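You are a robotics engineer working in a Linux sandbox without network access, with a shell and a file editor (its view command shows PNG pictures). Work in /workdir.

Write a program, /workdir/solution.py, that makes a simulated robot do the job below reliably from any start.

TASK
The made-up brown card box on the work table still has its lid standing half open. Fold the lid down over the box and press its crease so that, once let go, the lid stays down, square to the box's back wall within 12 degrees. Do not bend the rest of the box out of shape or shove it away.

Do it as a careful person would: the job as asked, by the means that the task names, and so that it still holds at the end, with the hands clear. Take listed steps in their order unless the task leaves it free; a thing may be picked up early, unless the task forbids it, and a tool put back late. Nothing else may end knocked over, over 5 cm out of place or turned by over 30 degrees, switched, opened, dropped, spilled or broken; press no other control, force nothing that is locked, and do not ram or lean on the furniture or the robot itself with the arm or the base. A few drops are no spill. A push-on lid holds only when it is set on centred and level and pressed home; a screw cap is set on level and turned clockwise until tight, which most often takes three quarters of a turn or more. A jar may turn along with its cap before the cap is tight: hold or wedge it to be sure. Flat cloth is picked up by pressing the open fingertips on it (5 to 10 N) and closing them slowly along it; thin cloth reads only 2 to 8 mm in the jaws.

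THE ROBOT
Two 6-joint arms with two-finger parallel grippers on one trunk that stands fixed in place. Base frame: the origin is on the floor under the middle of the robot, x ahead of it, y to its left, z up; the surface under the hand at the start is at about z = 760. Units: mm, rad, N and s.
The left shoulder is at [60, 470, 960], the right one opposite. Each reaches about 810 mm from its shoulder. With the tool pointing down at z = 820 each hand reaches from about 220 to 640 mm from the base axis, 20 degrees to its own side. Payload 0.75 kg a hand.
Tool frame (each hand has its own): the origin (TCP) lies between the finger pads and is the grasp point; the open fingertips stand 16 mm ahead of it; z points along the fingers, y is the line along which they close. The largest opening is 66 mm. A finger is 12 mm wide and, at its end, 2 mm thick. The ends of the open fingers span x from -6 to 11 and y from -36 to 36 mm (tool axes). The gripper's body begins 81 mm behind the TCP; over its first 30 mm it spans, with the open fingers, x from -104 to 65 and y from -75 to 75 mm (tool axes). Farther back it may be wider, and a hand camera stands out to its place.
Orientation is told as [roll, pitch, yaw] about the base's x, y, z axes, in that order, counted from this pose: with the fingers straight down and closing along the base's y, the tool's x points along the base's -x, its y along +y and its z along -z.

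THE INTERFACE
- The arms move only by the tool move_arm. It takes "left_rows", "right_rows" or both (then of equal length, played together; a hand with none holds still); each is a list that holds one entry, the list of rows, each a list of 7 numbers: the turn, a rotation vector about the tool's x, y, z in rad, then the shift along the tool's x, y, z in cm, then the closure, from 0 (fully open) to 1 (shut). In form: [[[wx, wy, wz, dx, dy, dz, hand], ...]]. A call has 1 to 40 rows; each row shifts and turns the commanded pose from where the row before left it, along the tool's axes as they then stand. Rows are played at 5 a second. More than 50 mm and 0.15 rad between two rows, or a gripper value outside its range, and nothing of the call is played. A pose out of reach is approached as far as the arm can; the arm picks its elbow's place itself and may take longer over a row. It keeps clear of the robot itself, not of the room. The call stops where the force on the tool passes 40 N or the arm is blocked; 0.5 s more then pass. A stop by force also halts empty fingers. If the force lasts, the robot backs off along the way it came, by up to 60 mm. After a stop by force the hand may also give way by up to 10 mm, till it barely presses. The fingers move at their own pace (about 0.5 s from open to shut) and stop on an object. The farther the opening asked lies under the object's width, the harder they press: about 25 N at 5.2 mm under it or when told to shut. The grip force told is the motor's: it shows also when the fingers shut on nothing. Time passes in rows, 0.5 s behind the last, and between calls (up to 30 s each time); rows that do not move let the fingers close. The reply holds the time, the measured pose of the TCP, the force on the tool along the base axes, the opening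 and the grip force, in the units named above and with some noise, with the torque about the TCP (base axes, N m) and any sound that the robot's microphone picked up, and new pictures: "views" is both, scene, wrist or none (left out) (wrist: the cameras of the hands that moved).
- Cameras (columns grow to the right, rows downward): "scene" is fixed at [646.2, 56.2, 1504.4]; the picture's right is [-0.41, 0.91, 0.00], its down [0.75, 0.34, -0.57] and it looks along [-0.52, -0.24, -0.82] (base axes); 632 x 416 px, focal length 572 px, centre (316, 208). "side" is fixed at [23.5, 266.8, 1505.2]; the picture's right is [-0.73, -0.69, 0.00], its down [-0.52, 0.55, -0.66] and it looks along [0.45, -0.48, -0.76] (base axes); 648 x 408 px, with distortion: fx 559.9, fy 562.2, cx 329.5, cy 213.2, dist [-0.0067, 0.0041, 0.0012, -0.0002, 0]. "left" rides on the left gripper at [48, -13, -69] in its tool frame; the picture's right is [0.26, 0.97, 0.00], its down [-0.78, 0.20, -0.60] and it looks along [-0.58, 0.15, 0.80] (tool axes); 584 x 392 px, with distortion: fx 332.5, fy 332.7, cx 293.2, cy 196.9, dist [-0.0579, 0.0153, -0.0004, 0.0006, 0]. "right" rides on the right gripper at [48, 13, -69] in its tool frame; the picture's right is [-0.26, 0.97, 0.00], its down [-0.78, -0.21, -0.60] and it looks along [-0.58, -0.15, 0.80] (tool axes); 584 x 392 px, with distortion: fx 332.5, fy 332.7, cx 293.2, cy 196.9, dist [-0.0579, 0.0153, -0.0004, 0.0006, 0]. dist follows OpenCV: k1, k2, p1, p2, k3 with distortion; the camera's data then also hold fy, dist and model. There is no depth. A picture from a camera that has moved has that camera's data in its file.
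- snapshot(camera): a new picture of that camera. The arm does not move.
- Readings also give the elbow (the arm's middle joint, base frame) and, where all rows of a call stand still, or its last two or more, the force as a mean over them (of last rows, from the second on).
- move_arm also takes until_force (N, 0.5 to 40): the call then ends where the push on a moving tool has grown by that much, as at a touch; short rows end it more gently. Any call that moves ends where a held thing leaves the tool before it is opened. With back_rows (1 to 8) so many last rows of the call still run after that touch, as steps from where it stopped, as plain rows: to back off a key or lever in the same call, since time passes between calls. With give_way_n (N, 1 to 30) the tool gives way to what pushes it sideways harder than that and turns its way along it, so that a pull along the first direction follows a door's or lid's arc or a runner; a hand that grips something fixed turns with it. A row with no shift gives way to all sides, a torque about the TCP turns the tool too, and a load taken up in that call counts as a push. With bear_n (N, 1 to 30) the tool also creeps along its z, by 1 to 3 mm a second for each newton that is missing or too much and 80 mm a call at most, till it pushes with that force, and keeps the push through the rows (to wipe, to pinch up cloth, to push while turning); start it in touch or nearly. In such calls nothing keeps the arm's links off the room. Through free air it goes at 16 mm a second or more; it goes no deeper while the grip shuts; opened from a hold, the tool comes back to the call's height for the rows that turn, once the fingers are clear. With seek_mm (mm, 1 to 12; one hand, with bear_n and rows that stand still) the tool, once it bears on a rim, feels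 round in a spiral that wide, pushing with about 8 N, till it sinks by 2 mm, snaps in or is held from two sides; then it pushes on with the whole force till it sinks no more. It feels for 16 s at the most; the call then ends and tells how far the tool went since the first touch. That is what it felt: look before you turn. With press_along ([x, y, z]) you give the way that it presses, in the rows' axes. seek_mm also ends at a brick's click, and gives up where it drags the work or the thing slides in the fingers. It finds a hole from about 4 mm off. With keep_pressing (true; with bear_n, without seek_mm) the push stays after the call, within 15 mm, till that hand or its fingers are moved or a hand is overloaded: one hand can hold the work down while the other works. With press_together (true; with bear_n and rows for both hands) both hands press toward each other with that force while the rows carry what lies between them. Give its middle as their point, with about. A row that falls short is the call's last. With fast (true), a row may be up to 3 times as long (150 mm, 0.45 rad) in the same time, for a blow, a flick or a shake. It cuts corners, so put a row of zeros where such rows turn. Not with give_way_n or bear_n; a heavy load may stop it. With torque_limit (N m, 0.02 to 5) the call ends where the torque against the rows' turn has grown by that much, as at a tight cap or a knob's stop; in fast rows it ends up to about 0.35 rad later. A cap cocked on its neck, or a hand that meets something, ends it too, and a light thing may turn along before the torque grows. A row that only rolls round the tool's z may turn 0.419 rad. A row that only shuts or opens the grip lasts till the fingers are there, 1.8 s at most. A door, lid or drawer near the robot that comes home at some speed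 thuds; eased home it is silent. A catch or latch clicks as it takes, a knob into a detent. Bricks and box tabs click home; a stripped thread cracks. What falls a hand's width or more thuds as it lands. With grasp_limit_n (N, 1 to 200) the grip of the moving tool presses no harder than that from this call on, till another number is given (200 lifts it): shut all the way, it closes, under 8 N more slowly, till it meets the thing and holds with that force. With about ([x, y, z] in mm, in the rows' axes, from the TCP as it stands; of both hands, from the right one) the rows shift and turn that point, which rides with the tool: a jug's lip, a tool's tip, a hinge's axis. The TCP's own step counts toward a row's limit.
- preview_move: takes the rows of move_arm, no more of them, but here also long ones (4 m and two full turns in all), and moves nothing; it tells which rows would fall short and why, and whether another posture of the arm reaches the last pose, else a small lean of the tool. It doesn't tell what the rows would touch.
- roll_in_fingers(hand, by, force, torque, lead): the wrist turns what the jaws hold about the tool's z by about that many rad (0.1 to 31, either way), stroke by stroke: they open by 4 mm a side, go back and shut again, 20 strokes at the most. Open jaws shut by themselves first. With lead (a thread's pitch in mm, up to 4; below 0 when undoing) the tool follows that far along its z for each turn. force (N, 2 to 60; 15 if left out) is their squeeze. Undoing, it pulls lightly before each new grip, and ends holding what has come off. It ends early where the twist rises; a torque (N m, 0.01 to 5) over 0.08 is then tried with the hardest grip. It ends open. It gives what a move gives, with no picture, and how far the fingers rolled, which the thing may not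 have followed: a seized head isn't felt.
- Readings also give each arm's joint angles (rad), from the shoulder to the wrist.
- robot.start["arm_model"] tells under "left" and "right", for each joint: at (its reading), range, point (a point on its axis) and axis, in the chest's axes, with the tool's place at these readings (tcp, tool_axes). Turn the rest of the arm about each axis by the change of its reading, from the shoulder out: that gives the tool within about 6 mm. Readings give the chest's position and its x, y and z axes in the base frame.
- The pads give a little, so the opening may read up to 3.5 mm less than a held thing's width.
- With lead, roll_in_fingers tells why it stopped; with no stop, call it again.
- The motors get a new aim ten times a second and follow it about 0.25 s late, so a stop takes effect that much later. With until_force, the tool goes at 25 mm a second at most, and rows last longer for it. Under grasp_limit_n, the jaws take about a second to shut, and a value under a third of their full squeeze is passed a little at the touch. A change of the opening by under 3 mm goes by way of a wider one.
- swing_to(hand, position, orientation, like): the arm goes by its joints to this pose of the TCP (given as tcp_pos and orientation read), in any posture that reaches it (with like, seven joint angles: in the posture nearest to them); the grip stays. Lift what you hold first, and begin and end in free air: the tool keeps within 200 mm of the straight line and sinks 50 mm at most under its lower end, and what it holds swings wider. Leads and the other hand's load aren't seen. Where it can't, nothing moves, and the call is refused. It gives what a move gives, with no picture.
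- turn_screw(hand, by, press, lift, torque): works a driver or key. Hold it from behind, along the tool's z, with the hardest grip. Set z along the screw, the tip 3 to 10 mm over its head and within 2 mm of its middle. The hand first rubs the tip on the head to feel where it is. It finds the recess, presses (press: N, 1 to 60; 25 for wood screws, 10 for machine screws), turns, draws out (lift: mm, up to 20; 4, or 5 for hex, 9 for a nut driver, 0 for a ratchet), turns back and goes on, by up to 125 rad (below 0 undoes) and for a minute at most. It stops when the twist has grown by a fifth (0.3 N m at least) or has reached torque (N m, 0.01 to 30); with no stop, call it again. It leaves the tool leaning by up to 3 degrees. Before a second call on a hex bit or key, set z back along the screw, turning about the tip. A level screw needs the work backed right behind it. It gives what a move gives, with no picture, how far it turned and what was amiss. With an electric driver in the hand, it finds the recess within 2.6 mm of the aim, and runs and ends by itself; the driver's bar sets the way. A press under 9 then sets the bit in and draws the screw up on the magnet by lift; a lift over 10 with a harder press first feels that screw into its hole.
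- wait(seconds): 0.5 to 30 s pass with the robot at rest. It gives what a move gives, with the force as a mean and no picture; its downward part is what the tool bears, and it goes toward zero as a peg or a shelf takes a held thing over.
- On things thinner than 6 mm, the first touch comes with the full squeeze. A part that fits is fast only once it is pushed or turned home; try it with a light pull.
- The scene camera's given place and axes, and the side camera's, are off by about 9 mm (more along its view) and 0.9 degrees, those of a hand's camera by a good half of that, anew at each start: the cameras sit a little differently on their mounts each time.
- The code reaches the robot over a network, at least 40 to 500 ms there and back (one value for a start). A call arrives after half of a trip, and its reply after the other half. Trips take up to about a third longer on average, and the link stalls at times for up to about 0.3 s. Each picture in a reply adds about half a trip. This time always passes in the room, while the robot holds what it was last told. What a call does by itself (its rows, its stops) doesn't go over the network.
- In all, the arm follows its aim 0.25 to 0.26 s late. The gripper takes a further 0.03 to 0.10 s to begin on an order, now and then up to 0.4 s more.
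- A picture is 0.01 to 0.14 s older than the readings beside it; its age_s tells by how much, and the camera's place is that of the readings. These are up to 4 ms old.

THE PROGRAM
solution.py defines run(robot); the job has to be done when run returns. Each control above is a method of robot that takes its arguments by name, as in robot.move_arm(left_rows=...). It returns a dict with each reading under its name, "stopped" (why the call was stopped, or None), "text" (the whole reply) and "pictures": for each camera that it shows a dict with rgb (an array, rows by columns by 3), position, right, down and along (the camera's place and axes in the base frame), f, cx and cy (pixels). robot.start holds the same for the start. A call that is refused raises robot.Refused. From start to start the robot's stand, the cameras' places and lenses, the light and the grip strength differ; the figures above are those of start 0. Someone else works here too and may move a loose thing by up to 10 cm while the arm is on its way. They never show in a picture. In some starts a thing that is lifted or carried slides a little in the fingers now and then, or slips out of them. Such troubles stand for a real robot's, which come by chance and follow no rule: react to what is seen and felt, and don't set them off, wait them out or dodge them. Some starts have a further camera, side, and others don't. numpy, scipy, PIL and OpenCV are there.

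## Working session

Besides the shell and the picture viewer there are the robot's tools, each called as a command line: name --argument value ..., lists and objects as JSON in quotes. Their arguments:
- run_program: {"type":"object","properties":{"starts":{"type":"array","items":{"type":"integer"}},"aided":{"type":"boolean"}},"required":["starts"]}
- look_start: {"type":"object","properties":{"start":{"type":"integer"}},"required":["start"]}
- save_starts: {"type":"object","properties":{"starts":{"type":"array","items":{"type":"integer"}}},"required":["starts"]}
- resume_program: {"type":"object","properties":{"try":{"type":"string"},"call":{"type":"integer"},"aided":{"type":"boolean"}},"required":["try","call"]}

Start 0 reads:
time: 0.0
left_tcp_pos: [331.8, 124.1, 988.1]
left_orientation: [0.011, 0.009, 0.0]
left_wrist_force: [0.4, 0.3, -0.2]
left_torque: [-0.02, -0.03, 0.01]
left_finger_gap: 66.0
left_finger_force: 0.1
left_joint angles: [0.904, 0.3, 0.0, 1.408, 0.0, 1.447, 0.904]
left_elbow: [149.6, 357.1, 1230.2]
right_tcp_pos: [392.1, -211.3, 1028.8]
right_orientation: [-0.005, 0.012, 0.0]
right_wrist_force: [0.0, 0.1, 1.0]
right_torque: [0.01, -0.02, 0.01]
right_finger_gap: 65.9
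right_finger_force: 0.0
right_joint angles: [0.661, 0.22, 0.0, 1.388, 0.003, 1.546, 0.66]
right_elbow: [157.1, -394.0, 1242.2]
chest position: [0.0, -0.0, 959.9]
chest axes: [[1.0, -0.0002, 0.0], [0.0002, 1.0, 0.0], [0.0, 0.0, 1.0]]
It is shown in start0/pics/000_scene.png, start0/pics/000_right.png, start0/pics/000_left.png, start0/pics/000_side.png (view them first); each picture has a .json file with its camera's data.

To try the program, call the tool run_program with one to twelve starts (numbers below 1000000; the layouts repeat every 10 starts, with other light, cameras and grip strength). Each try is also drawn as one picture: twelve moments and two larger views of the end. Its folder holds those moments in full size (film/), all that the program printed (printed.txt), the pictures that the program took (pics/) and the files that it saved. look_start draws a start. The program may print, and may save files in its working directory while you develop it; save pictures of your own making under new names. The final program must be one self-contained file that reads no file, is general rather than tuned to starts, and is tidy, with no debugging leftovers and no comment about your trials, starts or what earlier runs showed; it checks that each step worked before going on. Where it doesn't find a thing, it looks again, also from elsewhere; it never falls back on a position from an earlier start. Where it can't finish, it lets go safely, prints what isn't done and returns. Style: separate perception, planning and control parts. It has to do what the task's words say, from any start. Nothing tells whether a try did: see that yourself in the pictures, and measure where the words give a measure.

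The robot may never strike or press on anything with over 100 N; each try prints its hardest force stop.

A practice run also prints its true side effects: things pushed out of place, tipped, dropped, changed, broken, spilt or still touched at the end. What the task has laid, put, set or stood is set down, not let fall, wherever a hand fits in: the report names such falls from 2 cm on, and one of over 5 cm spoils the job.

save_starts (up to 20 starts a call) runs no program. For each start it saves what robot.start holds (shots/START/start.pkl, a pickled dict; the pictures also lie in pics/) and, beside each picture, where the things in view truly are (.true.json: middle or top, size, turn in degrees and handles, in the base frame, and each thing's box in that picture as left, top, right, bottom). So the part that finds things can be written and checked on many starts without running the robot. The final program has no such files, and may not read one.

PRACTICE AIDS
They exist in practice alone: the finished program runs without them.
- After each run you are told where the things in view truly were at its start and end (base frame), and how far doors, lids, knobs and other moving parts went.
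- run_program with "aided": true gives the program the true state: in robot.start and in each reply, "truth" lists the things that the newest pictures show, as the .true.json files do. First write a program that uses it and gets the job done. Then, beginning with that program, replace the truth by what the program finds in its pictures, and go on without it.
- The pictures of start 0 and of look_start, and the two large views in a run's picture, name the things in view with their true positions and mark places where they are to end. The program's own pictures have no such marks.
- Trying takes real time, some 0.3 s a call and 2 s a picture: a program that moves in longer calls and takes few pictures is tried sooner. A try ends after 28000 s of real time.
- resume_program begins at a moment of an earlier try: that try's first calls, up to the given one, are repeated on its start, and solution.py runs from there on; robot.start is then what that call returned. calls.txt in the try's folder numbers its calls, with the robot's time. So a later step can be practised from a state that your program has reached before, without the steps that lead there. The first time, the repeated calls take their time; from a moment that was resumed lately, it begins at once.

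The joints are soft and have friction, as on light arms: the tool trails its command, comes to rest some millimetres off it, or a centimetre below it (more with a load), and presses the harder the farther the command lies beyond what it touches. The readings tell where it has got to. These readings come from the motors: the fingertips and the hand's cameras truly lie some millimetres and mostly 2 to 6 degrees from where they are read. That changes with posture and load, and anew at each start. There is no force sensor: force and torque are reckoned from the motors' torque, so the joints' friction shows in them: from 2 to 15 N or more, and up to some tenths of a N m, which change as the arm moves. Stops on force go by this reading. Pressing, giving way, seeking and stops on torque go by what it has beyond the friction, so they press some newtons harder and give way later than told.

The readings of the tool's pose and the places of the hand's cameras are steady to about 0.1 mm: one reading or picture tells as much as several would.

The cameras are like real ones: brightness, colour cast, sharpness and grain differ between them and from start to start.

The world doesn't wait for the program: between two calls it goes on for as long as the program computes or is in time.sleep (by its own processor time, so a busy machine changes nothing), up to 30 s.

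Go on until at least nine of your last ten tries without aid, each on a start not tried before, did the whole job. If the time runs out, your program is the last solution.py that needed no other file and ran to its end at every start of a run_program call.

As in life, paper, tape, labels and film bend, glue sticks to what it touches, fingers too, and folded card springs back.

```bash
cd /workdir; ls -laR . | head -50; cat start0/pics/*.json
```

```text
.:
total 16
drwxr-xr-x  4 agent agent 4096 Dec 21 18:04 .
drwxr-xr-x 22 root  root  4096 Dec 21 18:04 ..
drwxr-xr-x  2 agent agent 4096 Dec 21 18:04 pics
drwxr-xr-x  3 agent agent 4096 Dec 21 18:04 start0

./pics:
total 8
drwxr-xr-x 2 agent agent 4096 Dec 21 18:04 .
drwxr-xr-x 4 agent agent 4096 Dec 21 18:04 ..

./start0:
total 12
drwxr-xr-x 3 agent agent 4096 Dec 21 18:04 .
drwxr-xr-x 4 agent agent 4096 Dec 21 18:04 ..
drwxr-xr-x 2 agent agent 4096 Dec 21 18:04 pics

./start0/pics:
total 1184
drwxr-xr-x 2 agent agent   4096 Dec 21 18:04 .
drwxr-xr-x 3 agent agent   4096 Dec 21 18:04 ..
-rw-r--r-- 1 agent agent    272 Jan  1  1970 000_left.json
-rw-r--r-- 1 agent agent 234012 Jan  1  1970 000_left.png
-rw-r--r-- 1 agent agent    275 Jan  1  1970 000_right.json
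-rw-r--r-- 1 agent agent 246039 Jan  1  1970 000_right.png
-rw-r--r-- 1 agent agent    193 Jan  1  1970 000_scene.json
-rw-r--r-- 1 agent agent 349891 Jan  1  1970 000_scene.png
-rw-r--r-- 1 agent agent    273 Jan  1  1970 000_side.json
-rw-r--r-- 1 agent agent 345406 Jan  1  1970 000_side.png
{"position": [284.5, 110.5, 1058.7], "right": [-0.2545, 0.967, 0.0111], "down": [0.7812, 0.1988, 0.5917], "along": [0.57, 0.1593, -0.8061], "f": 332.5, "cx": 293.2, "cy": 196.9, "fy": 332.7, "dist": [-0.0579, 0.0153, -0.0004, 0.0006, 0], "model": "radial", "age_s": 0.036}{"position": [344.7, -199.0, 1098.3], "right": [0.256, 0.9666, -0.01], "down": [0.7827, -0.2013, 0.5888], "along": [0.5672, -0.1586, -0.8081], "f": 332.5, "cx": 293.2, "cy": 196.9, "fy": 332.7, "dist": [-0.0579, 0.0153, -0.0004, 0.0006, 0], "model": "radial", "age_s": 0.046}{"position": [646.2, 56.2, 1504.4], "right": [-0.4131, 0.9107, 0.0], "down": [0.747, 0.3388, -0.572], "along": [-0.5209, -0.2363, -0.8202], "f": 571.5, "cx": 316.0, "cy": 208.0, "age_s": 0.026}{"position": [23.5, 266.8, 1505.2], "right": [-0.7258, -0.6879, 0.0], "down": [-0.5195, 0.5481, -0.6556], "along": [0.451, -0.4758, -0.7551], "f": 559.9, "cx": 329.5, "cy": 213.2, "fy": 562.2, "dist": [-0.0067, 0.0041, 0.0012, -0.0002, 0], "model": "radial", "age_s": 0.04}
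```

View /workdir/start0/pics/000_scene.png

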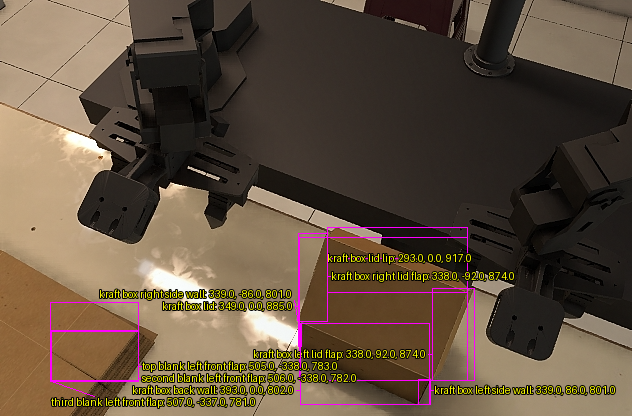

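View /workdir/start0/pics/000_right.png

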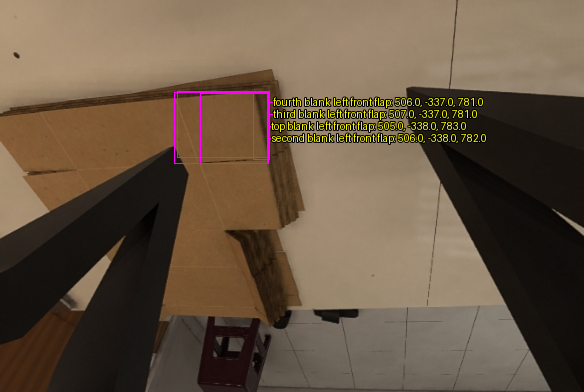

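View /workdir/start0/pics/000_left.png

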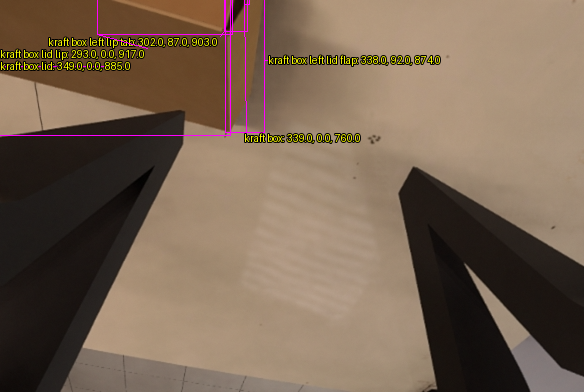

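View /workdir/start0/pics/000_side.png

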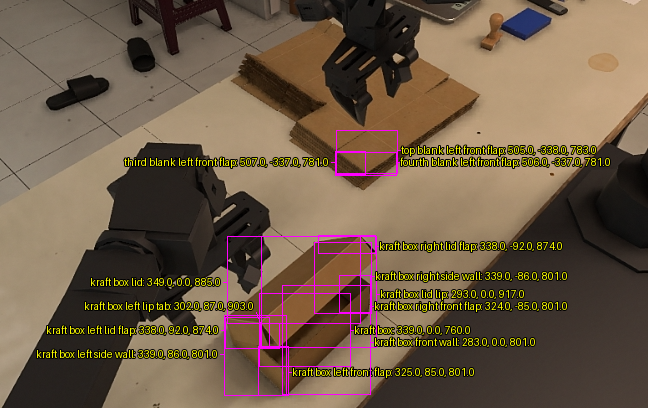

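save_starts --starts '[0,1,2,3,4,5,6,7,8,9,10,11,12,13,14,15,16,17,18,19]'

```text
shots/0: start.pkl, pics/000_scene.true.json, pics/000_right.true.json, pics/000_left.true.json, pics/000_side.true.json
shots/1: start.pkl, pics/000_scene.true.json, pics/000_right.true.json, pics/000_left.true.json, pics/000_side.true.json
shots/2: start.pkl, pics/000_scene.true.json, pics/000_right.true.json, pics/000_left.true.json, pics/000_side.true.json
shots/3: start.pkl, pics/000_scene.true.json, pics/000_right.true.json, pics/000_left.true.json, pics/000_side.true.json
shots/4: start.pkl, pics/000_scene.true.json, pics/000_right.true.json, pics/000_left.true.json, pics/000_side.true.json
shots/5: start.pkl, pics/000_scene.true.json, pics/000_right.true.json, pics/000_left.true.json, pics/000_side.true.json
shots/6: start.pkl, pics/000_scene.true.json, pics/000_right.true.json, pics/000_left.true.json, pics/000_side.true.json
shots/7: start.pkl, pics/000_scene.true.json, pics/000_right.true.json, pics/000_left.true.json, pics/000_side.true.json
shots/8: start.pkl, pics/000_scene.true.json, pics/000_right.true.json, pics/000_left.true.json, pics/000_side.true.json
shots/9: start.pkl, pics/000_scene.true.json, pics/000_right.true.json, pics/000_left.true.json, pics/000_side.true.json
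shots/10: start.pkl, pics/000_scene.true.json, pics/000_right.true.json, pics/000_left.true.json, pics/000_side.true.json
shots/11: start.pkl, pics/000_scene.true.json, pics/000_right.true.json, pics/000_left.true.json, pics/000_side.true.json
shots/12: start.pkl, pics/000_scene.true.json, pics/000_right.true.json, pics/000_left.true.json, pics/000_side.true.json
shots/13: start.pkl, pics/000_scene.true.json, pics/000_right.true.json, pics/000_left.true.json, pics/000_side.true.json
shots/14: start.pkl, pics/000_scene.true.json, pics/000_right.true.json, pics/000_left.true.json, pics/000_side.true.json
shots/15: start.pkl, pics/000_scene.true.json, pics/000_right.true.json, pics/000_left.true.json, pics/000_side.true.json
shots/16: start.pkl, pics/000_scene.true.json, pics/000_right.true.json, pics/000_left.true.json, pics/000_side.true.json
shots/17: start.pkl, pics/000_scene.true.json, pics/000_right.true.json, pics/000_left.true.json, pics/000_side.true.json
shots/18: start.pkl, pics/000_scene.true.json, pics/000_right.true.json, pics/000_left.true.json, pics/000_side.true.json
shots/19: start.pkl, pics/000_scene.true.json, pics/000_right.true.json, pics/000_left.true.json, pics/000_side.true.json
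```

look_start --start 1

```text
time: 0.0
left_tcp_pos: [352.9, 21.7, 956.7]
left_orientation: [0.014, 0.009, 0.0]
left_wrist_force: [1.7, -0.8, 0.7]
left_torque: [0.08, 0.01, -0.02]
left_finger_gap: 66.0
left_finger_force: 0.0
left_joint angles: [0.991, 0.7, 0.0, 0.853, 0.0, 1.604, 0.99]
left_elbow: [192.1, 268.7, 1151.0]
right_tcp_pos: [415.3, -360.4, 1008.0]
right_orientation: [-0.004, 0.008, 0.0]
right_wrist_force: [-0.5, 0.2, 0.5]
right_torque: [0.02, 0.04, -0.01]
right_finger_gap: 66.1
right_finger_force: 0.0
right_joint angles: [0.3, 0.061, 0.0, 1.67, 0.0, 1.421, 0.298]
right_elbow: [134.8, -449.2, 1257.2]
chest position: [-0.0, -0.1, 959.9]
chest axes: [[1.0, 0.0, 0.0], [0.0, 1.0, 0.0], [0.0, 0.0, 1.0]]
pictures: runs/002_start1/pics/000_scene.png, runs/002_start1/pics/000_right.png, runs/002_start1/pics/000_left.png, runs/002_start1/pics/000_side.png
```

```bash
cd /workdir; ls shots/0/pics shots/*/pics | head -40; python3 -c "
import json
for c in ['side','scene','left']:
  t=json.load(open('shots/0/pics/000_%s.true.json'%c))
  print(c, type(t))
  for x in (t if isinstance(t,list) else t.items()): print(x)
"; python3 -c "
import pickle
s=pickle.load(open('shots/0/start.pkl','rb'))
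for k,v in s.items():
  if k=='pictures': 
    for c,p in v.items(): print(c,{a:(b.shape if a=='rgb' else b) for a,b in p.items()})
  else: print(k,v)
"; nproc; free -g; python3 -c "import cv2,scipy,numpy;print(cv2.__version__,scipy.__version__,numpy.__version__)"; pip list 2>/dev/null
```

```text
shots/0/pics:
000_left.json
000_left.png
000_left.true.json
000_right.json
000_right.png
000_right.true.json
000_scene.json
000_scene.png
000_scene.true.json
000_side.json
000_side.png
000_side.true.json

shots/0/pics:
000_left.json
000_left.png
000_left.true.json
000_right.json
000_right.png
000_right.true.json
000_scene.json
000_scene.png
000_scene.true.json
000_side.json
000_side.png
000_side.true.json

shots/1/pics:
000_left.json
000_left.png
000_left.true.json
000_right.json
000_right.png
000_right.true.json
000_scene.json
000_scene.png
000_scene.true.json
000_side.json
000_side.png
side <class 'dict'>
('time_s', 0.0)
('things', [{'name': 'kraft box lid', 'centre': [349.0, 0.0, 885.0], 'handles': [[381.0, 0.0, 852.0]], 'moves': 'turns', 'axis': [0.0, -1.0, 0.0], 'pivot': [389.0, 0.0, 843.0], 'now': 39.1, 'shut_open': [90.0, 0.0], 'box': [227, 236, 360, 323]}, {'name': 'kraft box left lip tab', 'centre': [302.0, 87.0, 903.0], 'handles': [[300.0, 87.0, 907.0]], 'moves': 'turns', 'axis': [-0.83, 0.0, -0.55], 'pivot': [293.0, 87.0, 917.0], 'now': 90.0, 'shut_open': [90.0, 0.0], 'box': [260, 323, 279, 348]}, {'name': 'kraft box left lid flap', 'centre': [338.0, 92.0, 874.0], 'handles': [[341.0, 91.0, 876.0]], 'moves': 'turns', 'axis': [-0.69, 0.0, 0.72], 'pivot': [350.0, 89.0, 884.0], 'now': 77.0, 'shut_open': [90.0, 0.0], 'box': [225, 317, 269, 348]}, {'name': 'kraft box lid lip', 'centre': [293.0, 0.0, 917.0], 'handles': [[298.0, 0.0, 920.0]], 'moves': 'turns', 'axis': [0.0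, -1.0, 0.0], 'pivot': [308.0, 0.0, 927.0], 'now': 79.4, 'shut_open': [90.0, 0.0], 'box': [261, 236, 376, 347]}, {'name': 'kraft box left side wall', 'centre': [339.0, 86.0, 801.0], 'handles': [[339.0, 86.0, 772.0]], 'moves': 'turns', 'axis': [1.0, 0.0, 0.0], 'pivot': [339.0, 86.0, 760.0], 'now': 90.0, 'shut_open': [90.0, 0.0], 'box': [224, 315, 286, 395]}, {'name': 'kraft box left front flap', 'centre': [325.0, 85.0, 801.0], 'handles': [[295.0, 85.0, 801.0]], 'moves': 'turns', 'axis': [-0.02, 0.0, -1.0], 'pivot': [283.0, 85.0, 801.0], 'now': 90.0, 'shut_open': [90.0, 0.0], 'box': [258, 346, 288, 395]}, {'name': 'kraft box right lid flap', 'centre': [338.0, -92.0, 874.0], 'handles': [[341.0, -92.0, 876.0]], 'moves': 'turns', 'axis': [0.69, 0.0, -0.72], 'pivot': [349.0, -89.0, 884.0], 'now': 77.0, 'shut_open': [90.0, 0.0], 'box': [318, 235, 375, 253]}, {'name': 'kraft box front wall', 'centre': [283.0, 0.0, 801.0], 'handles': [[282.0, 0.0, 772.0]], 'moves': 'turns', 'axis': [0.0, 1.0, 0.0], 'pivot': [282.0, 0.0, 760.0], 'now': 91.2, 'shut_open': [90.0, 0.0], 'box': [282, 285, 370, 394]}, {'name': 'kraft box back wall', 'centre': [393.0, 0.0, 802.0], 'handles': [[395.0, 0.0, 772.0]], 'moves': 'turns', 'axis': [0.0, -1.0, 0.0], 'pivot': [396.0, 0.0, 760.0], 'now': 94.9, 'shut_open': [90.0, 0.0]}, {'name': 'kraft box', 'centre': [339.0, 0.0, 760.0], 'size': [171.0, 113.0, 1.0], 'yaw': -90.0, 'tilt': 0, 'foot_top_z': [760.0, 761.0], 'box': [259, 293, 350, 366]}, {'name': 'kraft box right side wall', 'centre': [339.0, -86.0, 801.0], 'handles': [[339.0, -86.0, 772.0]], 'moves': 'turns', 'axis': [-1.0, 0.0, 0.0], 'pivot': [339.0, -86.0, 760.0], 'now': 90.0, 'shut_open': [90.0, 0.0], 'box': [314, 242, 371, 313]}, {'name': 'kraft box right front flap', 'centre': [324.0, -85.0, 801.0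], 'handles': [[295.0, -85.0, 801.0]], 'moves': 'turns', 'axis': [0.02, 0.0, 1.0], 'pivot': [283.0, -85.0, 801.0], 'now': 90.0, 'shut_open': [90.0, 0.0], 'box': [339, 275, 370, 312]}, {'name': 'top blank left front flap', 'centre': [505.0, -338.0, 783.0], 'handles': [[504.0, -368.0, 783.0]], 'moves': 'turns', 'axis': [1.0, -0.07, 0.0], 'pivot': [503.0, -380.0, 783.0], 'now': -0.0, 'shut_open': [90.0, 0.0], 'box': [336, 130, 397, 173]}, {'name': 'second blank left front flap', 'centre': [506.0, -338.0, 782.0], 'handles': [[504.0, -368.0, 782.0]], 'moves': 'turns', 'axis': [1.0, -0.07, 0.0], 'pivot': [504.0, -380.0, 782.0], 'now': -0.0, 'shut_open': [90.0, 0.0]}, {'name': 'third blank left front flap', 'centre': [507.0, -337.0, 781.0], 'handles': [[505.0, -367.0, 781.0]], 'moves': 'turns', 'axis': [1.0, -0.07, 0.0], 'pivot': [504.0, -379.0, 781.0], 'now': -0.0, 'shut_open': [90.0, 0.0], 'box': [335, 151, 365, 174]}, {'name': 'fourth blank left front flap', 'centre': [506.0, -337.0, 781.0], 'handles': [[504.0, -366.0, 781.0]], 'moves': 'turns', 'axis': [1.0, -0.07, 0.0], 'pivot': [504.0, -378.0, 781.0], 'now': -0.0, 'shut_open': [90.0, 0.0], 'box': [335, 152, 396, 175]}])
scene <class 'dict'>
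('time_s', 0.0)
('things', [{'name': 'kraft box lid', 'centre': [349.0, 0.0, 885.0], 'handles': [[381.0, 0.0, 852.0]], 'moves': 'turns', 'axis': [0.0, -1.0, 0.0], 'pivot': [389.0, 0.0, 843.0], 'now': 39.1, 'shut_open': [90.0, 0.0], 'box': [299, 237, 467, 380]}, {'name': 'kraft box left lip tab', 'centre': [302.0, 87.0, 903.0], 'handles': [[300.0, 87.0, 907.0]], 'moves': 'turns', 'axis': [-0.83, 0.0, -0.55], 'pivot': [293.0, 87.0, 917.0], 'now': 90.0, 'shut_open': [90.0, 0.0]}, {'name': 'kraft box left lid flap', 'centre': [338.0, 92.0, 874.0], 'handles': [[341.0, 91.0, 876.0]], 'moves': 'turns', 'axis': [-0.69, 0.0, 0.72], 'pivot': [350.0, 89.0, 884.0], 'now': 77.0, 'shut_open': [90.0, 0.0], 'box': [432, 288, 474, 380]}, {'name': 'kraft box lid lip', 'centre': [293.0, 0.0, 917.0], 'handles': [[298.0, 0.0, 920.0]], 'moves': 'turns', 'axis': [0.0, -1.0, 0.0], 'pivot': [308.0, 0.0, 927.0], 'now': 79.4, 'shut_open': [90.0, 0.0], 'box': [327, 227, 467, 292]}, {'name': 'kraft box left side wall', 'centre': [339.0, 86.0, 801.0], 'handles': [[339.0, 86.0, 772.0]], 'moves': 'turns', 'axis': [1.0, 0.0, 0.0], 'pivot': [339.0, 86.0, 760.0], 'now': 90.0, 'shut_open': [90.0, 0.0], 'box': [418, 379, 430, 404]}, {'name': 'kraft box left front flap', 'centre': [325.0, 85.0, 801.0], 'handles': [[295.0, 85.0, 801.0]], 'moves': 'turns', 'axis': [-0.02, 0.0, -1.0], 'pivot': [283.0, 85.0, 801.0], 'now': 90.0, 'shut_open': [90.0, 0.0]}, {'name': 'kraft box right lid flap', 'centre': [338.0, -92.0, 874.0], 'handles': [[341.0, -92.0, 876.0]], 'moves': 'turns', 'axis': [0.69, 0.0, -0.72], 'pivot': [349.0, -89.0, 884.0], 'now': 77.0, 'shut_open': [90.0, 0.0], 'box': [298, 233, 327, 321]}, {'name': 'kraft box front wall', 'centre': [283.0, 0.0, 801.0], 'handles': [[282.0, 0.0, 772.0]], 'moves': 'turns',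 'axis': [0.0, 1.0, 0.0], 'pivot': [282.0, 0.0, 760.0], 'now': 91.2, 'shut_open': [90.0, 0.0]}, {'name': 'kraft box back wall', 'centre': [393.0, 0.0, 802.0], 'handles': [[395.0, 0.0, 772.0]], 'moves': 'turns', 'axis': [0.0, -1.0, 0.0], 'pivot': [396.0, 0.0, 760.0], 'now': 94.9, 'shut_open': [90.0, 0.0], 'box': [300, 323, 429, 404]}, {'name': 'kraft box', 'centre': [339.0, 0.0, 760.0], 'size': [171.0, 113.0, 1.0], 'yaw': -90.0, 'tilt': 0, 'foot_top_z': [760.0, 761.0]}, {'name': 'kraft box right side wall', 'centre': [339.0, -86.0, 801.0], 'handles': [[339.0, -86.0, 772.0]], 'moves': 'turns', 'axis': [-1.0, 0.0, 0.0], 'pivot': [339.0, -86.0, 760.0], 'now': 90.0, 'shut_open': [90.0, 0.0], 'box': [298, 323, 301, 346]}, {'name': 'kraft box right front flap', 'centre': [324.0, -85.0, 801.0], 'handles': [[295.0, -85.0, 801.0]], 'moves': 'turns', 'axis': [0.02, 0.0, 1.0], 'pivot': [283.0, -85.0, 801.0], 'now': 90.0, 'shut_open': [90.0, 0.0]}, {'name': 'top blank left front flap', 'centre': [505.0, -338.0, 783.0], 'handles': [[504.0, -368.0, 783.0]], 'moves': 'turns', 'axis': [1.0, -0.07, 0.0], 'pivot': [503.0, -380.0, 783.0], 'now': -0.0, 'shut_open': [90.0, 0.0], 'box': [50, 302, 138, 380]}, {'name': 'second blank left front flap', 'centre': [506.0, -338.0, 782.0], 'handles': [[504.0, -368.0, 782.0]], 'moves': 'turns', 'axis': [1.0, -0.07, 0.0], 'pivot': [504.0, -380.0, 782.0], 'now': -0.0, 'shut_open': [90.0, 0.0], 'box': [50, 330, 138, 381]}, {'name': 'third blank left front flap', 'centre': [507.0, -337.0, 781.0], 'handles': [[505.0, -367.0, 781.0]], 'moves': 'turns', 'axis': [1.0, -0.07, 0.0], 'pivot': [504.0, -379.0, 781.0], 'now': -0.0, 'shut_open': [90.0, 0.0], 'box': [51, 331, 138, 381]}, {'name': 'fourth blank left front flap', 'centre': [506.0, -337.0, 781.0], 'handles':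 [[504.0, -366.0, 781.0]], 'moves': 'turns', 'axis': [1.0, -0.07, 0.0], 'pivot': [504.0, -378.0, 781.0], 'now': -0.0, 'shut_open': [90.0, 0.0]}])
left <class 'dict'>
('time_s', 0.0)
('things', [{'name': 'kraft box lid', 'centre': [349.0, 0.0, 885.0], 'handles': [[381.0, 0.0, 852.0]], 'moves': 'turns', 'axis': [0.0, -1.0, 0.0], 'pivot': [389.0, 0.0, 843.0], 'now': 39.1, 'shut_open': [90.0, 0.0], 'box': [-4, -7, 230, 135]}, {'name': 'kraft box left lip tab', 'centre': [302.0, 87.0, 903.0], 'handles': [[300.0, 87.0, 907.0]], 'moves': 'turns', 'axis': [-0.83, 0.0, -0.55], 'pivot': [293.0, 87.0, 917.0], 'now': 90.0, 'shut_open': [90.0, 0.0], 'box': [224, -7, 247, 31]}, {'name': 'kraft box left lid flap', 'centre': [338.0, 92.0, 874.0], 'handles': [[341.0, 91.0, 876.0]], 'moves': 'turns', 'axis': [-0.69, 0.0, 0.72], 'pivot': [350.0, 89.0, 884.0], 'now': 77.0, 'shut_open': [90.0, 0.0], 'box': [225, -7, 264, 132]}, {'name': 'kraft box lid lip', 'centre': [293.0, 0.0, 917.0], 'handles': [[298.0, 0.0, 920.0]], 'moves': 'turns', 'axis': [0.0, -1.0, 0.0], 'pivot': [308.0, 0.0, 927.0], 'now': 79.4, 'shut_open': [90.0, 0.0], 'box': [97, -7, 232, 34]}, {'name': 'kraft box left side wall', 'centre': [339.0, 86.0, 801.0], 'handles': [[339.0, 86.0, 772.0]], 'moves': 'turns', 'axis': [1.0, 0.0, 0.0], 'pivot': [339.0, 86.0, 760.0], 'now': 90.0, 'shut_open': [90.0, 0.0]}, {'name': 'kraft box left front flap', 'centre': [325.0, 85.0, 801.0], 'handles': [[295.0, 85.0, 801.0]], 'moves': 'turns', 'axis': [-0.02, 0.0, -1.0], 'pivot': [283.0, 85.0, 801.0], 'now': 90.0, 'shut_open': [90.0, 0.0]}, {'name': 'kraft box right lid flap', 'centre': [338.0, -92.0, 874.0], 'handles': [[341.0, -92.0, 876.0]], 'moves': 'turns', 'axis': [0.69, 0.0, -0.72], 'pivot': [349.0, -89.0, 884.0], 'now': 77.0, 'shut_open':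 [90.0, 0.0]}, {'name': 'kraft box front wall', 'centre': [283.0, 0.0, 801.0], 'handles': [[282.0, 0.0, 772.0]], 'moves': 'turns', 'axis': [0.0, 1.0, 0.0], 'pivot': [282.0, 0.0, 760.0], 'now': 91.2, 'shut_open': [90.0, 0.0]}, {'name': 'kraft box back wall', 'centre': [393.0, 0.0, 802.0], 'handles': [[395.0, 0.0, 772.0]], 'moves': 'turns', 'axis': [0.0, -1.0, 0.0], 'pivot': [396.0, 0.0, 760.0], 'now': 94.9, 'shut_open': [90.0, 0.0]}, {'name': 'kraft box', 'centre': [339.0, 0.0, 760.0], 'size': [171.0, 113.0, 1.0], 'yaw': -90.0, 'tilt': 0, 'foot_top_z': [760.0, 761.0], 'box': [244, -7, 249, 4]}, {'name': 'kraft box right side wall', 'centre': [339.0, -86.0, 801.0], 'handles': [[339.0, -86.0, 772.0]], 'moves': 'turns', 'axis': [-1.0, 0.0, 0.0], 'pivot': [339.0, -86.0, 760.0], 'now': 90.0, 'shut_open': [90.0, 0.0]}, {'name': 'kraft box right front flap', 'centre': [324.0, -85.0, 801.0], 'handles': [[295.0, -85.0, 801.0]], 'moves': 'turns', 'axis': [0.02, 0.0, 1.0], 'pivot': [283.0, -85.0, 801.0], 'now': 90.0, 'shut_open': [90.0, 0.0]}, {'name': 'top blank left front flap', 'centre': [505.0, -338.0, 783.0], 'handles': [[504.0, -368.0, 783.0]], 'moves': 'turns', 'axis': [1.0, -0.07, 0.0], 'pivot': [503.0, -380.0, 783.0], 'now': -0.0, 'shut_open': [90.0, 0.0]}, {'name': 'second blank left front flap', 'centre': [506.0, -338.0, 782.0], 'handles': [[504.0, -368.0, 782.0]], 'moves': 'turns', 'axis': [1.0, -0.07, 0.0], 'pivot': [504.0, -380.0, 782.0], 'now': -0.0, 'shut_open': [90.0, 0.0]}, {'name': 'third blank left front flap', 'centre': [507.0, -337.0, 781.0], 'handles': [[505.0, -367.0, 781.0]], 'moves': 'turns', 'axis': [1.0, -0.07, 0.0], 'pivot': [504.0, -379.0, 781.0], 'now': -0.0, 'shut_open': [90.0, 0.0]}, {'name': 'fourth blank left front flap', 'centre': [506.0, -337.0,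 781.0], 'handles': [[504.0, -366.0, 781.0]], 'moves': 'turns', 'axis': [1.0, -0.07, 0.0], 'pivot': [504.0, -378.0, 781.0], 'now': -0.0, 'shut_open': [90.0, 0.0]}])
stopped None
text time: 0.0
left_tcp_pos: [331.8, 124.1, 988.1]
left_orientation: [0.011, 0.009, 0.0]
left_wrist_force: [0.4, 0.3, -0.2]
left_torque: [-0.02, -0.03, 0.01]
left_finger_gap: 66.0
left_finger_force: 0.1
left_joint angles: [0.904, 0.3, 0.0, 1.408, 0.0, 1.447, 0.904]
left_elbow: [149.6, 357.1, 1230.2]
right_tcp_pos: [392.1, -211.3, 1028.8]
right_orientation: [-0.005, 0.012, 0.0]
right_wrist_force: [0.0, 0.1, 1.0]
right_torque: [0.01, -0.02, 0.01]
right_finger_gap: 65.9
right_finger_force: 0.0
right_joint angles: [0.661, 0.22, 0.0, 1.388, 0.003, 1.546, 0.66]
right_elbow: [157.1, -394.0, 1242.2]
chest position: [0.0, -0.0, 959.9]
chest axes: [[1.0, -0.0002, 0.0], [0.0002, 1.0, 0.0], [0.0, 0.0, 1.0]]
time 0.0
left_tcp_pos [331.8, 124.1, 988.1]
left_orientation [0.011, 0.009, 0.0]
left_wrist_force [0.4, 0.3, -0.2]
left_torque [-0.02, -0.03, 0.01]
left_finger_gap 66.0
left_finger_force 0.1
left_joint angles [0.904, 0.3, 0.0, 1.408, 0.0, 1.447, 0.904]
left_elbow [149.6, 357.1, 1230.2]
right_tcp_pos [392.1, -211.3, 1028.8]
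right_orientation [-0.005, 0.012, 0.0]
right_wrist_force [0.0, 0.1, 1.0]
right_torque [0.01, -0.02, 0.01]
right_finger_gap 65.9
right_finger_force 0.0
right_joint angles [0.661, 0.22, 0.0, 1.388, 0.003, 1.546, 0.66]
right_elbow [157.1, -394.0, 1242.2]
chest position [0.0, -0.0, 959.9]
chest axes [[1.0, -0.0002, 0.0], [0.0002, 1.0, 0.0], [0.0, 0.0, 1.0]]
scene {'position': array([ 646.2,   56.2, 1504.4]), 'right': array([-0.4131,  0.9107,  0.    ]), 'down': array([ 0.747 ,  0.3388, -0.572 ]), 'along': array([-0.5209, -0.2363, -0.8202]), 'f': 571.5, 'cx': 316.0, 'cy': 208.0, 'age_s': 0.026, 'rgb': (416, 632, 3)}
right {'position': array([ 344.7, -199. , 1098.3]), 'right': array([ 0.256 ,  0.9666, -0.01  ]), 'down': array([ 0.7827, -0.2013,  0.5888]), 'along': array([ 0.5672, -0.1586, -0.8081]), 'f': 332.5, 'cx': 293.2, 'cy': 196.9, 'fy': 332.7, 'dist': array([-0.0579,  0.0153, -0.0004,  0.0006,  0.    ]), 'model': 'radial', 'age_s': 0.046, 'rgb': (392, 584, 3)}
left {'position': array([ 284.5,  110.5, 1058.7]), 'right': array([-0.2545,  0.967 ,  0.0111]), 'down': array([0.7812, 0.1988, 0.5917]), 'along': array([ 0.57  ,  0.1593, -0.8061]), 'f': 332.5, 'cx': 293.2, 'cy': 196.9, 'fy': 332.7, 'dist': array([-0.0579,  0.0153, -0.0004,  0.0006,  0.    ]), 'model': 'radial', 'age_s': 0.036, 'rgb': (392, 584, 3)}
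side {'position': array([  23.5,  266.8, 1505.2]), 'right': array([-0.7258, -0.6879,  0.    ]), 'down': array([-0.5195,  0.5481, -0.6556]), 'along': array([ 0.451 , -0.4758, -0.7551]), 'f': 559.9, 'cx': 329.5, 'cy': 213.2, 'fy': 562.2, 'dist': array([-0.0067,  0.0041,  0.0012, -0.0002,  0.    ]), 'model': 'radial', 'age_s': 0.04, 'rgb': (408, 648, 3)}
arm_model {'left': {'at': [0.90478, 0.2995, 0.0, 1.40866, 0.00017, 1.44758, 0.90338], 'range': [[-3.05433, 3.05433], [-1.81514, 1.22173], [0.0, 0.0], [0.03491, 3.10669], [-3.05433, 3.05433], [-1.8326, 2.19911], [-3.05433, 3.05433]], 'point': [[60.0, 470.0, -48.0], [60.0, 470.0, 0.0], [60.0, 470.0, 0.0], [149.8, 355.7, 269.1], [272.3, 199.9, 241.7], [333.5, 122.0, 228.0], [332.5, 123.2, 123.3]], 'axis': [[0.0, 0.0, -1.0], [0.7863, 0.6179, 0.0], [0.0, 0.0, 0.0], [0.7863, 0.6179, 0.0], [-0.612, 0.7789, 0.137], [0.7863, 0.6179, -0.0002], [0.0089, -0.011, 0.9999]], 'slides': [False, False, False, False, False, False, False], 'tcp': [331.8, 124.2, 28.3], 'tool_axes': [[-1.0, 0.0006, 0.0081], [0.0007, 0.9999, 0.011], [-0.0081, 0.011, -0.9999]]}, 'right': {'at': [0.66061, 0.22061, 0.0, 1.38771, 0.00332, 1.54619, 0.65904], 'range': [[-3.05433, 3.05433], [-1.81514, 1.22173], [0.0, 0.0], [0.03491, 3.10669], [-3.05433, 3.05433], [-1.8326, 2.19911], [-3.05433, 3.05433]], 'point': [[60.0, -470.0, -48.1], [60.0, -470.0, 0.0], [60.0, -470.0, 0.0], [157.7, -394.1, 279.7], [315.5, -271.4, 272.2], [394.4, -210.1, 268.5], [393.1, -210.7, 163.7]], 'axis': [[0.0, 0.0, 1.0], [-0.6136, 0.7896, 0.0], [0.0, 0.0, 0.0], [-0.6136, 0.7896, 0.0], [0.789, 0.6132, -0.0375], [-0.6135, 0.7897, 0.0034], [-0.0123, -0.0053, -0.9999]], 'slides': [False, False, False, False, False, False, False], 'tcp': [392.1, -211.1, 68.7], 'tool_axes': [[-0.9999, -0.0007, 0.0115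], [-0.0008, 1.0, -0.0052], [-0.0115, -0.0053, -0.9999]]}}
2
               total        used        free      shared  buff/cache   available
Mem:               3           0           3           0           0           3
Swap:              0           0           0
4.12.0 1.16.1 2.3.5
```

```bash
cd /workdir; mkdir -p dev; cat > dev/summ.py <<'E'
import json,pickle,sys,glob,os
import numpy as np
for s in sorted(int(x) for x in os.listdir('shots')):
    T={}
    for f in glob.glob(f'shots/{s}/pics/*.true.json'):
        for t in json.load(open(f))['things']: T[t['name']]=t
    st=pickle.load(open(f'shots/{s}/start.pkl','rb'))
    print('---',s,list(st['pictures']), st['left_tcp_pos'],st['right_tcp_pos'], st['chest position'])
    b=T.get('kraft box')
    others=[k for k in T if not k.startswith('kraft box') and 'blank' not in k]
    if b is None: print(list(T)); continue
    print(b['centre'],b['size'],b['yaw'], others)
    print('  ',{k[10:]:v['now'] for k,v in T.items() if k.startswith('kraft box ')})
    print('  lid',T['kraft box lid']['pivot'],T['kraft box lid']['axis'],'lip',T['kraft box lid lip']['pivot'],T['kraft box lid lip']['centre'])
    print('  scene',st['pictures']['scene']['position'],st['pictures']['scene']['along'],st['pictures']['scene']['rgb'].shape)
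E
python3 dev/summ.py
cat > dev/mont.py <<'E'
import pickle,sys,numpy as np,cv2
def mont(starts,out):
    rows=[]
    for s in starts:
        st=pickle.load(open(f'shots/{s}/start.pkl','rb'))
        r=[]
        for c in ['scene','side','left','right']:
            im=st['pictures'][c]['rgb'] if c in st['pictures'] else np.zeros((300,450,3),np.uint8)
            im=cv2.resize(im,(480,316),interpolation=cv2.INTER_AREA).copy()
            cv2.putText(im,f'{s} {c}',(5,20),0,0.7,(255,255,0),2)
            r.append(im)
        rows.append(np.hstack(r))
    cv2.imwrite(out,np.vstack(rows)[:,:,::-1])
mont([int(a) for a in sys.argv[2:]],sys.argv[1])
E
python3 dev/mont.py dev/m0.png 0 1 2 3 4; python3 dev/mont.py dev/m1.png 5 6 7 8 9;python3 dev/mont.py dev/m2.png 10 11 12 13 14
```

```text
--- 0 ['scene', 'right', 'left', 'side'] [331.8, 124.1, 988.1] [392.1, -211.3, 1028.8] [0.0, -0.0, 959.9]
[339.0, 0.0, 760.0] [171.0, 113.0, 1.0] -90.0 []
   {'lid': 39.1, 'left lip tab': 90.0, 'left lid flap': 77.0, 'lid lip': 79.4, 'left side wall': 90.0, 'left front flap': 90.0, 'right lid flap': 77.0, 'front wall': 91.2, 'back wall': 94.9, 'right side wall': 90.0, 'right front flap': 90.0}
  lid [389.0, 0.0, 843.0] [0.0, -1.0, 0.0] lip [308.0, 0.0, 927.0] [293.0, 0.0, 917.0]
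  scene [ 646.2   56.2 1504.4] [-0.5209 -0.2363 -0.8202] (416, 632, 3)
--- 1 ['scene', 'right', 'left', 'side'] [352.9, 21.7, 956.7] [415.3, -360.4, 1008.0] [-0.0, -0.1, 959.9]
[339.0, -100.0, 760.0] [171.0, 113.0, 1.0] -90.0 []
   {'lid': 39.1, 'left lid flap': 77.0, 'lid lip': 79.4, 'left side wall': 90.0, 'left back flap': 94.0, 'left front flap': 90.0, 'back wall': 94.9, 'front wall': 91.2, 'right lid flap': 77.0, 'right lip tab': 90.0}
  lid [389.0, -100.0, 843.0] [0.0, -1.0, 0.0] lip [308.0, -100.0, 927.0] [293.0, -100.0, 917.0]
  scene [ 827.5 -397.4 1299.2] [-0.7985  0.3611 -0.4816] (416, 632, 3)
--- 2 ['scene', 'right', 'left', 'side'] [335.6, 113.2, 1014.5] [363.1, -207.4, 1017.1] [0.0, 0.0, 959.8]
[339.0, -50.0, 760.0] [171.0, 113.0, 1.0] -90.0 []
   {'lid': 39.1, 'right lip tab': 90.0, 'left lid flap': 77.0, 'right lid flap': 77.0, 'lid lip': 79.4, 'left side wall': 90.0, 'left front flap': 90.0, 'right side wall': 90.0, 'right front flap': 90.0, 'left back flap': 94.0, 'back wall': 94.9, 'front wall': 91.2}
  lid [389.0, -50.0, 843.0] [0.0, -1.0, 0.0] lip [308.0, -50.0, 927.0] [293.0, -50.0, 917.0]
  scene [  31.8 -376.4 1476.2] [ 0.4402  0.5397 -0.7176] (416, 632, 3)
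--- 3 ['scene', 'right', 'left', 'side'] [376.5, 180.9, 1010.6] [333.5, -118.8, 1023.7] [-0.0, 0.1, 959.9]
[339.0, 0.0, 760.0] [171.0, 113.0, 1.0] -90.0 []
   {'lid': 39.1, 'right lip tab': 90.0, 'right lid flap': 77.0, 'left lip tab': 90.0, 'lid lip': 79.4, 'left lid flap': 77.0, 'right side wall': 90.0, 'right front flap': 90.0, 'right back flap': 94.0, 'left back flap': 94.0, 'left side wall': 90.0, 'left front flap': 90.0, 'front wall': 91.2, 'back wall': 94.9}
  lid [389.0, 0.0, 843.0] [0.0, -1.0, 0.0] lip [308.0, 0.0, 927.0] [293.0, 0.0, 917.0]
  scene [ 695.4   56.6 1426.2] [-0.6788 -0.0418 -0.7332] (416, 632, 3)
--- 4 ['scene', 'right', 'left', 'side'] [349.8, 55.0, 999.7] [349.6, -229.5, 1064.6] [-0.1, 0.0, 960.1]
['kraft box lid', 'kraft box left lip tab', 'kraft box left lid flap', 'kraft box lid lip', 'kraft box right lid flap', 'kraft box left side wall', 'kraft box left front flap', 'kraft box back wall', 'kraft box front wall', 'kraft box right side wall', 'kraft box right back flap', 'top blank left front flap', 'second blank left front flap', 'third blank left front flap', 'fourth blank left front flap', 'fifth blank left front flap']
--- 5 ['scene', 'right', 'left', 'side'] [348.2, 63.6, 1034.1] [390.8, -229.0, 998.2] [0.0, -0.1, 959.9]
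['kraft box lid', 'kraft box left lip tab', 'kraft box right lid flap', 'kraft box left lid flap', 'kraft box lid lip', 'kraft box right back flap', 'kraft box right side wall', 'kraft box left side wall', 'kraft box left front flap', 'kraft box back wall', 'kraft box front wall', 'top blank left front flap', 'second blank left front flap', 'third blank left front flap', 'fourth blank left front flap', 'fifth blank left front flap']
--- 6 ['scene', 'right', 'left', 'side'] [310.8, 170.6, 1055.1] [371.9, -190.8, 995.6] [0.0, 0.1, 960.1]
['kraft box lid', 'kraft box right lip tab', 'kraft box right lid flap', 'kraft box left lip tab', 'kraft box left lid flap', 'kraft box lid lip', 'kraft box right side wall', 'kraft box right front flap', 'kraft box left front flap', 'kraft box left side wall', 'kraft box back wall', 'kraft box front wall', 'top blank left front flap', 'second blank left front flap', 'third blank left front flap', 'fourth blank left front flap']
--- 7 ['scene', 'right', 'left', 'side'] [288.5, 31.0, 1041.4] [417.9, -352.0, 1044.9] [-0.1, 0.0, 959.9]
['kraft box lid', 'kraft box left lip tab', 'kraft box left lid flap', 'kraft box lid lip', 'kraft box right lip tab', 'kraft box right lid flap', 'kraft box left front flap', 'kraft box left side wall', 'kraft box left back flap', 'kraft box front wall', 'top blank left front flap', 'second blank left front flap', 'third blank left front flap', 'fourth blank left front flap', 'fifth blank left front flap', 'sixth blank left front flap']
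--- 8 ['scene', 'right', 'left', 'side'] [284.0, 60.1, 1087.8] [375.6, -234.0, 992.2] [-0.1, -0.1, 960.0]
['kraft box lid', 'kraft box right lid flap', 'kraft box left lip tab', 'kraft box lid lip', 'kraft box left lid flap', 'kraft box right side wall', 'kraft box back wall', 'kraft box front wall', 'top blank left front flap', 'second blank left front flap', 'third blank left front flap', 'fourth blank left front flap', 'fifth blank left front flap', 'sixth blank left front flap', 'eleventh blank left front flap', 'kraft box left front flap']
--- 9 ['scene', 'right', 'left', 'side'] [276.0, 91.0, 1075.3] [315.7, -159.6, 1037.2] [-0.0, 0.1, 959.8]
[339.0, 0.0, 760.0] [171.0, 113.0, 1.0] -90.0 []
   {'lid': 39.1, 'right lip tab': 90.0, 'left lip tab': 90.0, 'right lid flap': 77.0, 'lid lip': 79.4, 'left lid flap': 77.0, 'right side wall': 90.0, 'right front flap': 90.0, 'left front flap': 90.0, 'left side wall': 90.0, 'front wall': 91.2, 'back wall': 94.9}
  lid [389.0, 0.0, 843.0] [0.0, -1.0, 0.0] lip [308.0, 0.0, 927.0] [293.0, 0.0, 917.0]
  scene [ 681.7   -3.6 1427.7] [-0.6621 -0.0552 -0.7474] (416, 632, 3)
--- 10 ['scene', 'right', 'left', 'side'] [336.6, 110.1, 1018.1] [320.1, -149.5, 1016.8] [-0.0, -0.1, 960.1]
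[339.0, 0.0, 760.0] [171.0, 113.0, 1.0] -90.0 []
   {'lid': 39.1, 'left lip tab': 90.0, 'left lid flap': 77.0, 'lid lip': 79.4, 'right lid flap': 77.0, 'left side wall': 90.0, 'left front flap': 90.0, 'right side wall': 90.0, 'right front flap': 90.0, 'front wall': 91.2, 'back wall': 94.9}
  lid [389.0, 0.0, 843.0] [0.0, -1.0, 0.0] lip [308.0, 0.0, 927.0] [293.0, 0.0, 917.0]
  scene [ 595.5 -209.4 1458.9] [-0.517   0.3474 -0.7823] (416, 632, 3)
--- 11 ['scene', 'right', 'left', 'side'] [346.5, 74.3, 1031.4] [341.3, -242.1, 1088.8] [-0.1, -0.0, 959.9]
[339.0, -100.0, 760.0] [171.0, 113.0, 1.0] -90.0 []
   {'lid': 39.1, 'left lid flap': 77.0, 'right lip tab': 90.0, 'right lid flap': 77.0, 'lid lip': 79.4, 'left side wall': 90.0, 'left front flap': 90.0, 'right side wall': 90.0, 'right front flap': 90.0, 'back wall': 94.9, 'front wall': 91.2}
  lid [389.0, -100.0, 843.0] [0.0, -1.0, 0.0] lip [308.0, -100.0, 927.0] [293.0, -100.0, 917.0]
  scene [ 637.5 -275.  1469.4] [-0.5045  0.3899 -0.7703] (416, 632, 3)
--- 12 ['scene', 'right', 'left', 'side'] [274.0, 95.5, 1081.8] [406.2, -295.8, 1046.0] [-0.0, 0.1, 959.9]
['kraft box lid', 'kraft box left lip tab', 'kraft box lid lip', 'kraft box left lid flap', 'kraft box right lid flap', 'kraft box left front flap', 'top blank left front flap', 'second blank left front flap', 'kraft box left side wall', 'third blank left front flap', 'fourth blank left front flap', 'fifth blank left front flap', 'kraft box right back flap', 'sixth blank left front flap', 'seventh blank left front flap', 'eighth blank left front flap']
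--- 13 ['scene', 'right', 'left', 'side'] [330.1, 127.3, 1023.3] [325.7, -138.9, 1061.7] [-0.1, 0.1, 960.1]
[339.0, 0.0, 760.0] [171.0, 113.0, 1.0] -90.0 []
   {'lid': 39.1, 'left lip tab': 90.0, 'left lid flap': 77.0, 'right lip tab': 90.0, 'lid lip': 79.4, 'right lid flap': 77.0, 'left front flap': 90.0, 'left side wall': 90.0, 'left back flap': 94.0, 'front wall': 91.2, 'right front flap': 90.0, 'right side wall': 90.0, 'back wall': 94.9, 'right back flap': 94.0}
  lid [389.0, 0.0, 843.0] [0.0, -1.0, 0.0] lip [308.0, 0.0, 927.0] [293.0, 0.0, 917.0]
  scene [ 760.3  127.8 1306.5] [-0.786  -0.2302 -0.5738] (416, 632, 3)
--- 14 ['scene', 'right', 'left', 'side'] [343.9, 84.8, 1007.4] [349.1, -230.2, 1042.1] [-0.0, 0.1, 959.9]
[339.0, -100.0, 760.0] [171.0, 113.0, 1.0] -90.0 []
   {'lid': 39.1, 'right lip tab': 90.0, 'left lid flap': 77.0, 'right lid flap': 77.0, 'lid lip': 79.4, 'left side wall': 90.0, 'left front flap': 90.0, 'left back flap': 94.0, 'right side wall': 90.0, 'right front flap': 90.0, 'back wall': 94.9, 'front wall': 91.2}
  lid [389.0, -100.0, 843.0] [0.0, -1.0, 0.0] lip [308.0, -100.0, 927.0] [293.0, -100.0, 917.0]
  scene [ -59.1 -297.  1474.3] [ 0.6006  0.3412 -0.7231] (416, 632, 3)
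--- 15 ['scene', 'right', 'left', 'side'] [339.3, 100.2, 997.9] [346.3, -234.9, 1063.3] [0.1, 0.0, 960.0]
[339.0, -50.0, 760.0] [171.0, 113.0, 1.0] -90.0 []
   {'lid': 39.1, 'left lid flap': 77.0, 'lid lip': 79.4, 'right lip tab': 90.0, 'left side wall': 90.0, 'left front flap': 90.0, 'right lid flap': 77.0, 'left back flap': 94.0, 'back wall': 94.9, 'front wall': 91.2, 'right side wall': 90.0, 'right front flap': 90.0, 'right back flap': 94.0}
  lid [389.0, -50.0, 843.0] [0.0, -1.0, 0.0] lip [308.0, -50.0, 927.0] [293.0, -50.0, 917.0]
  scene [ 708.4  -91.2 1438.4] [-0.6795  0.0318 -0.7329] (416, 632, 3)
--- 16 ['scene', 'right', 'left', 'side'] [329.9, 130.1, 1051.5] [316.6, -159.4, 1045.7] [-0.0, -0.1, 960.0]
[339.0, 0.0, 760.0] [171.0, 113.0, 1.0] -90.0 []
   {'lid': 39.1, 'right lip tab': 90.0, 'left lid flap': 77.0, 'right lid flap': 77.0, 'lid lip': 79.4, 'left side wall': 90.0, 'right front flap': 90.0, 'left front flap': 90.0, 'right side wall': 90.0, 'left back flap': 94.0, 'right back flap': 94.0, 'front wall': 91.2, 'back wall': 94.9}
  lid [389.0, 0.0, 843.0] [0.0, -1.0, 0.0] lip [308.0, 0.0, 927.0] [293.0, 0.0, 917.0]
  scene [  59.1 -349.3 1459.1] [ 0.3735  0.5972 -0.7098] (416, 632, 3)
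--- 17 ['scene', 'right', 'left', 'side'] [353.0, 28.6, 976.6] [412.3, -287.5, 1019.9] [-0.1, -0.0, 960.0]
[339.0, -100.0, 760.0] [171.0, 113.0, 1.0] -90.0 []
   {'lid': 39.1, 'left lid flap': 77.0, 'lid lip': 79.4, 'left side wall': 90.0, 'left back flap': 94.0, 'left front flap': 90.0, 'right lid flap': 77.0, 'right lip tab': 90.0, 'back wall': 94.9, 'front wall': 91.2, 'right back flap': 94.0, 'right side wall': 90.0, 'right front flap': 90.0}
  lid [389.0, -100.0, 843.0] [0.0, -1.0, 0.0] lip [308.0, -100.0, 927.0] [293.0, -100.0, 917.0]
  scene [ -68.4 -327.6 1496.1] [ 0.6102  0.3245 -0.7228] (416, 632, 3)
--- 18 ['scene', 'right', 'left', 'side'] [336.2, 111.9, 1021.7] [311.4, -169.0, 1084.6] [-0.1, -0.1, 960.1]
[339.0, -50.0, 760.0] [171.0, 113.0, 1.0] -90.0 []
   {'lid': 39.1, 'left lip tab': 90.0, 'left lid flap': 77.0, 'right lip tab': 90.0, 'lid lip': 79.4, 'right lid flap': 77.0, 'left side wall': 90.0, 'left front flap': 90.0, 'left back flap': 94.0, 'front wall': 91.2, 'back wall': 94.9, 'right front flap': 90.0, 'right side wall': 90.0}
  lid [389.0, -50.0, 843.0] [0.0, -1.0, 0.0] lip [308.0, -50.0, 927.0] [293.0, -50.0, 917.0]
  scene [ 720.2 -244.2 1339.9] [-0.7102  0.3445 -0.614 ] (416, 632, 3)
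--- 19 ['scene', 'right', 'left', 'side'] [276.8, 88.6, 1074.3] [376.8, -180.8, 987.3] [-0.0, 0.0, 960.1]
['kraft box lid', 'kraft box right lip tab', 'kraft box right lid flap', 'kraft box left lip tab', 'kraft box lid lip', 'kraft box left lid flap', 'kraft box right side wall', 'kraft box back wall', 'kraft box left front flap', 'kraft box front wall', 'kraft box left side wall', 'top blank left front flap', 'second blank left front flap', 'third blank left front flap', 'fourth blank left front flap', 'fifth blank left front flap']
```

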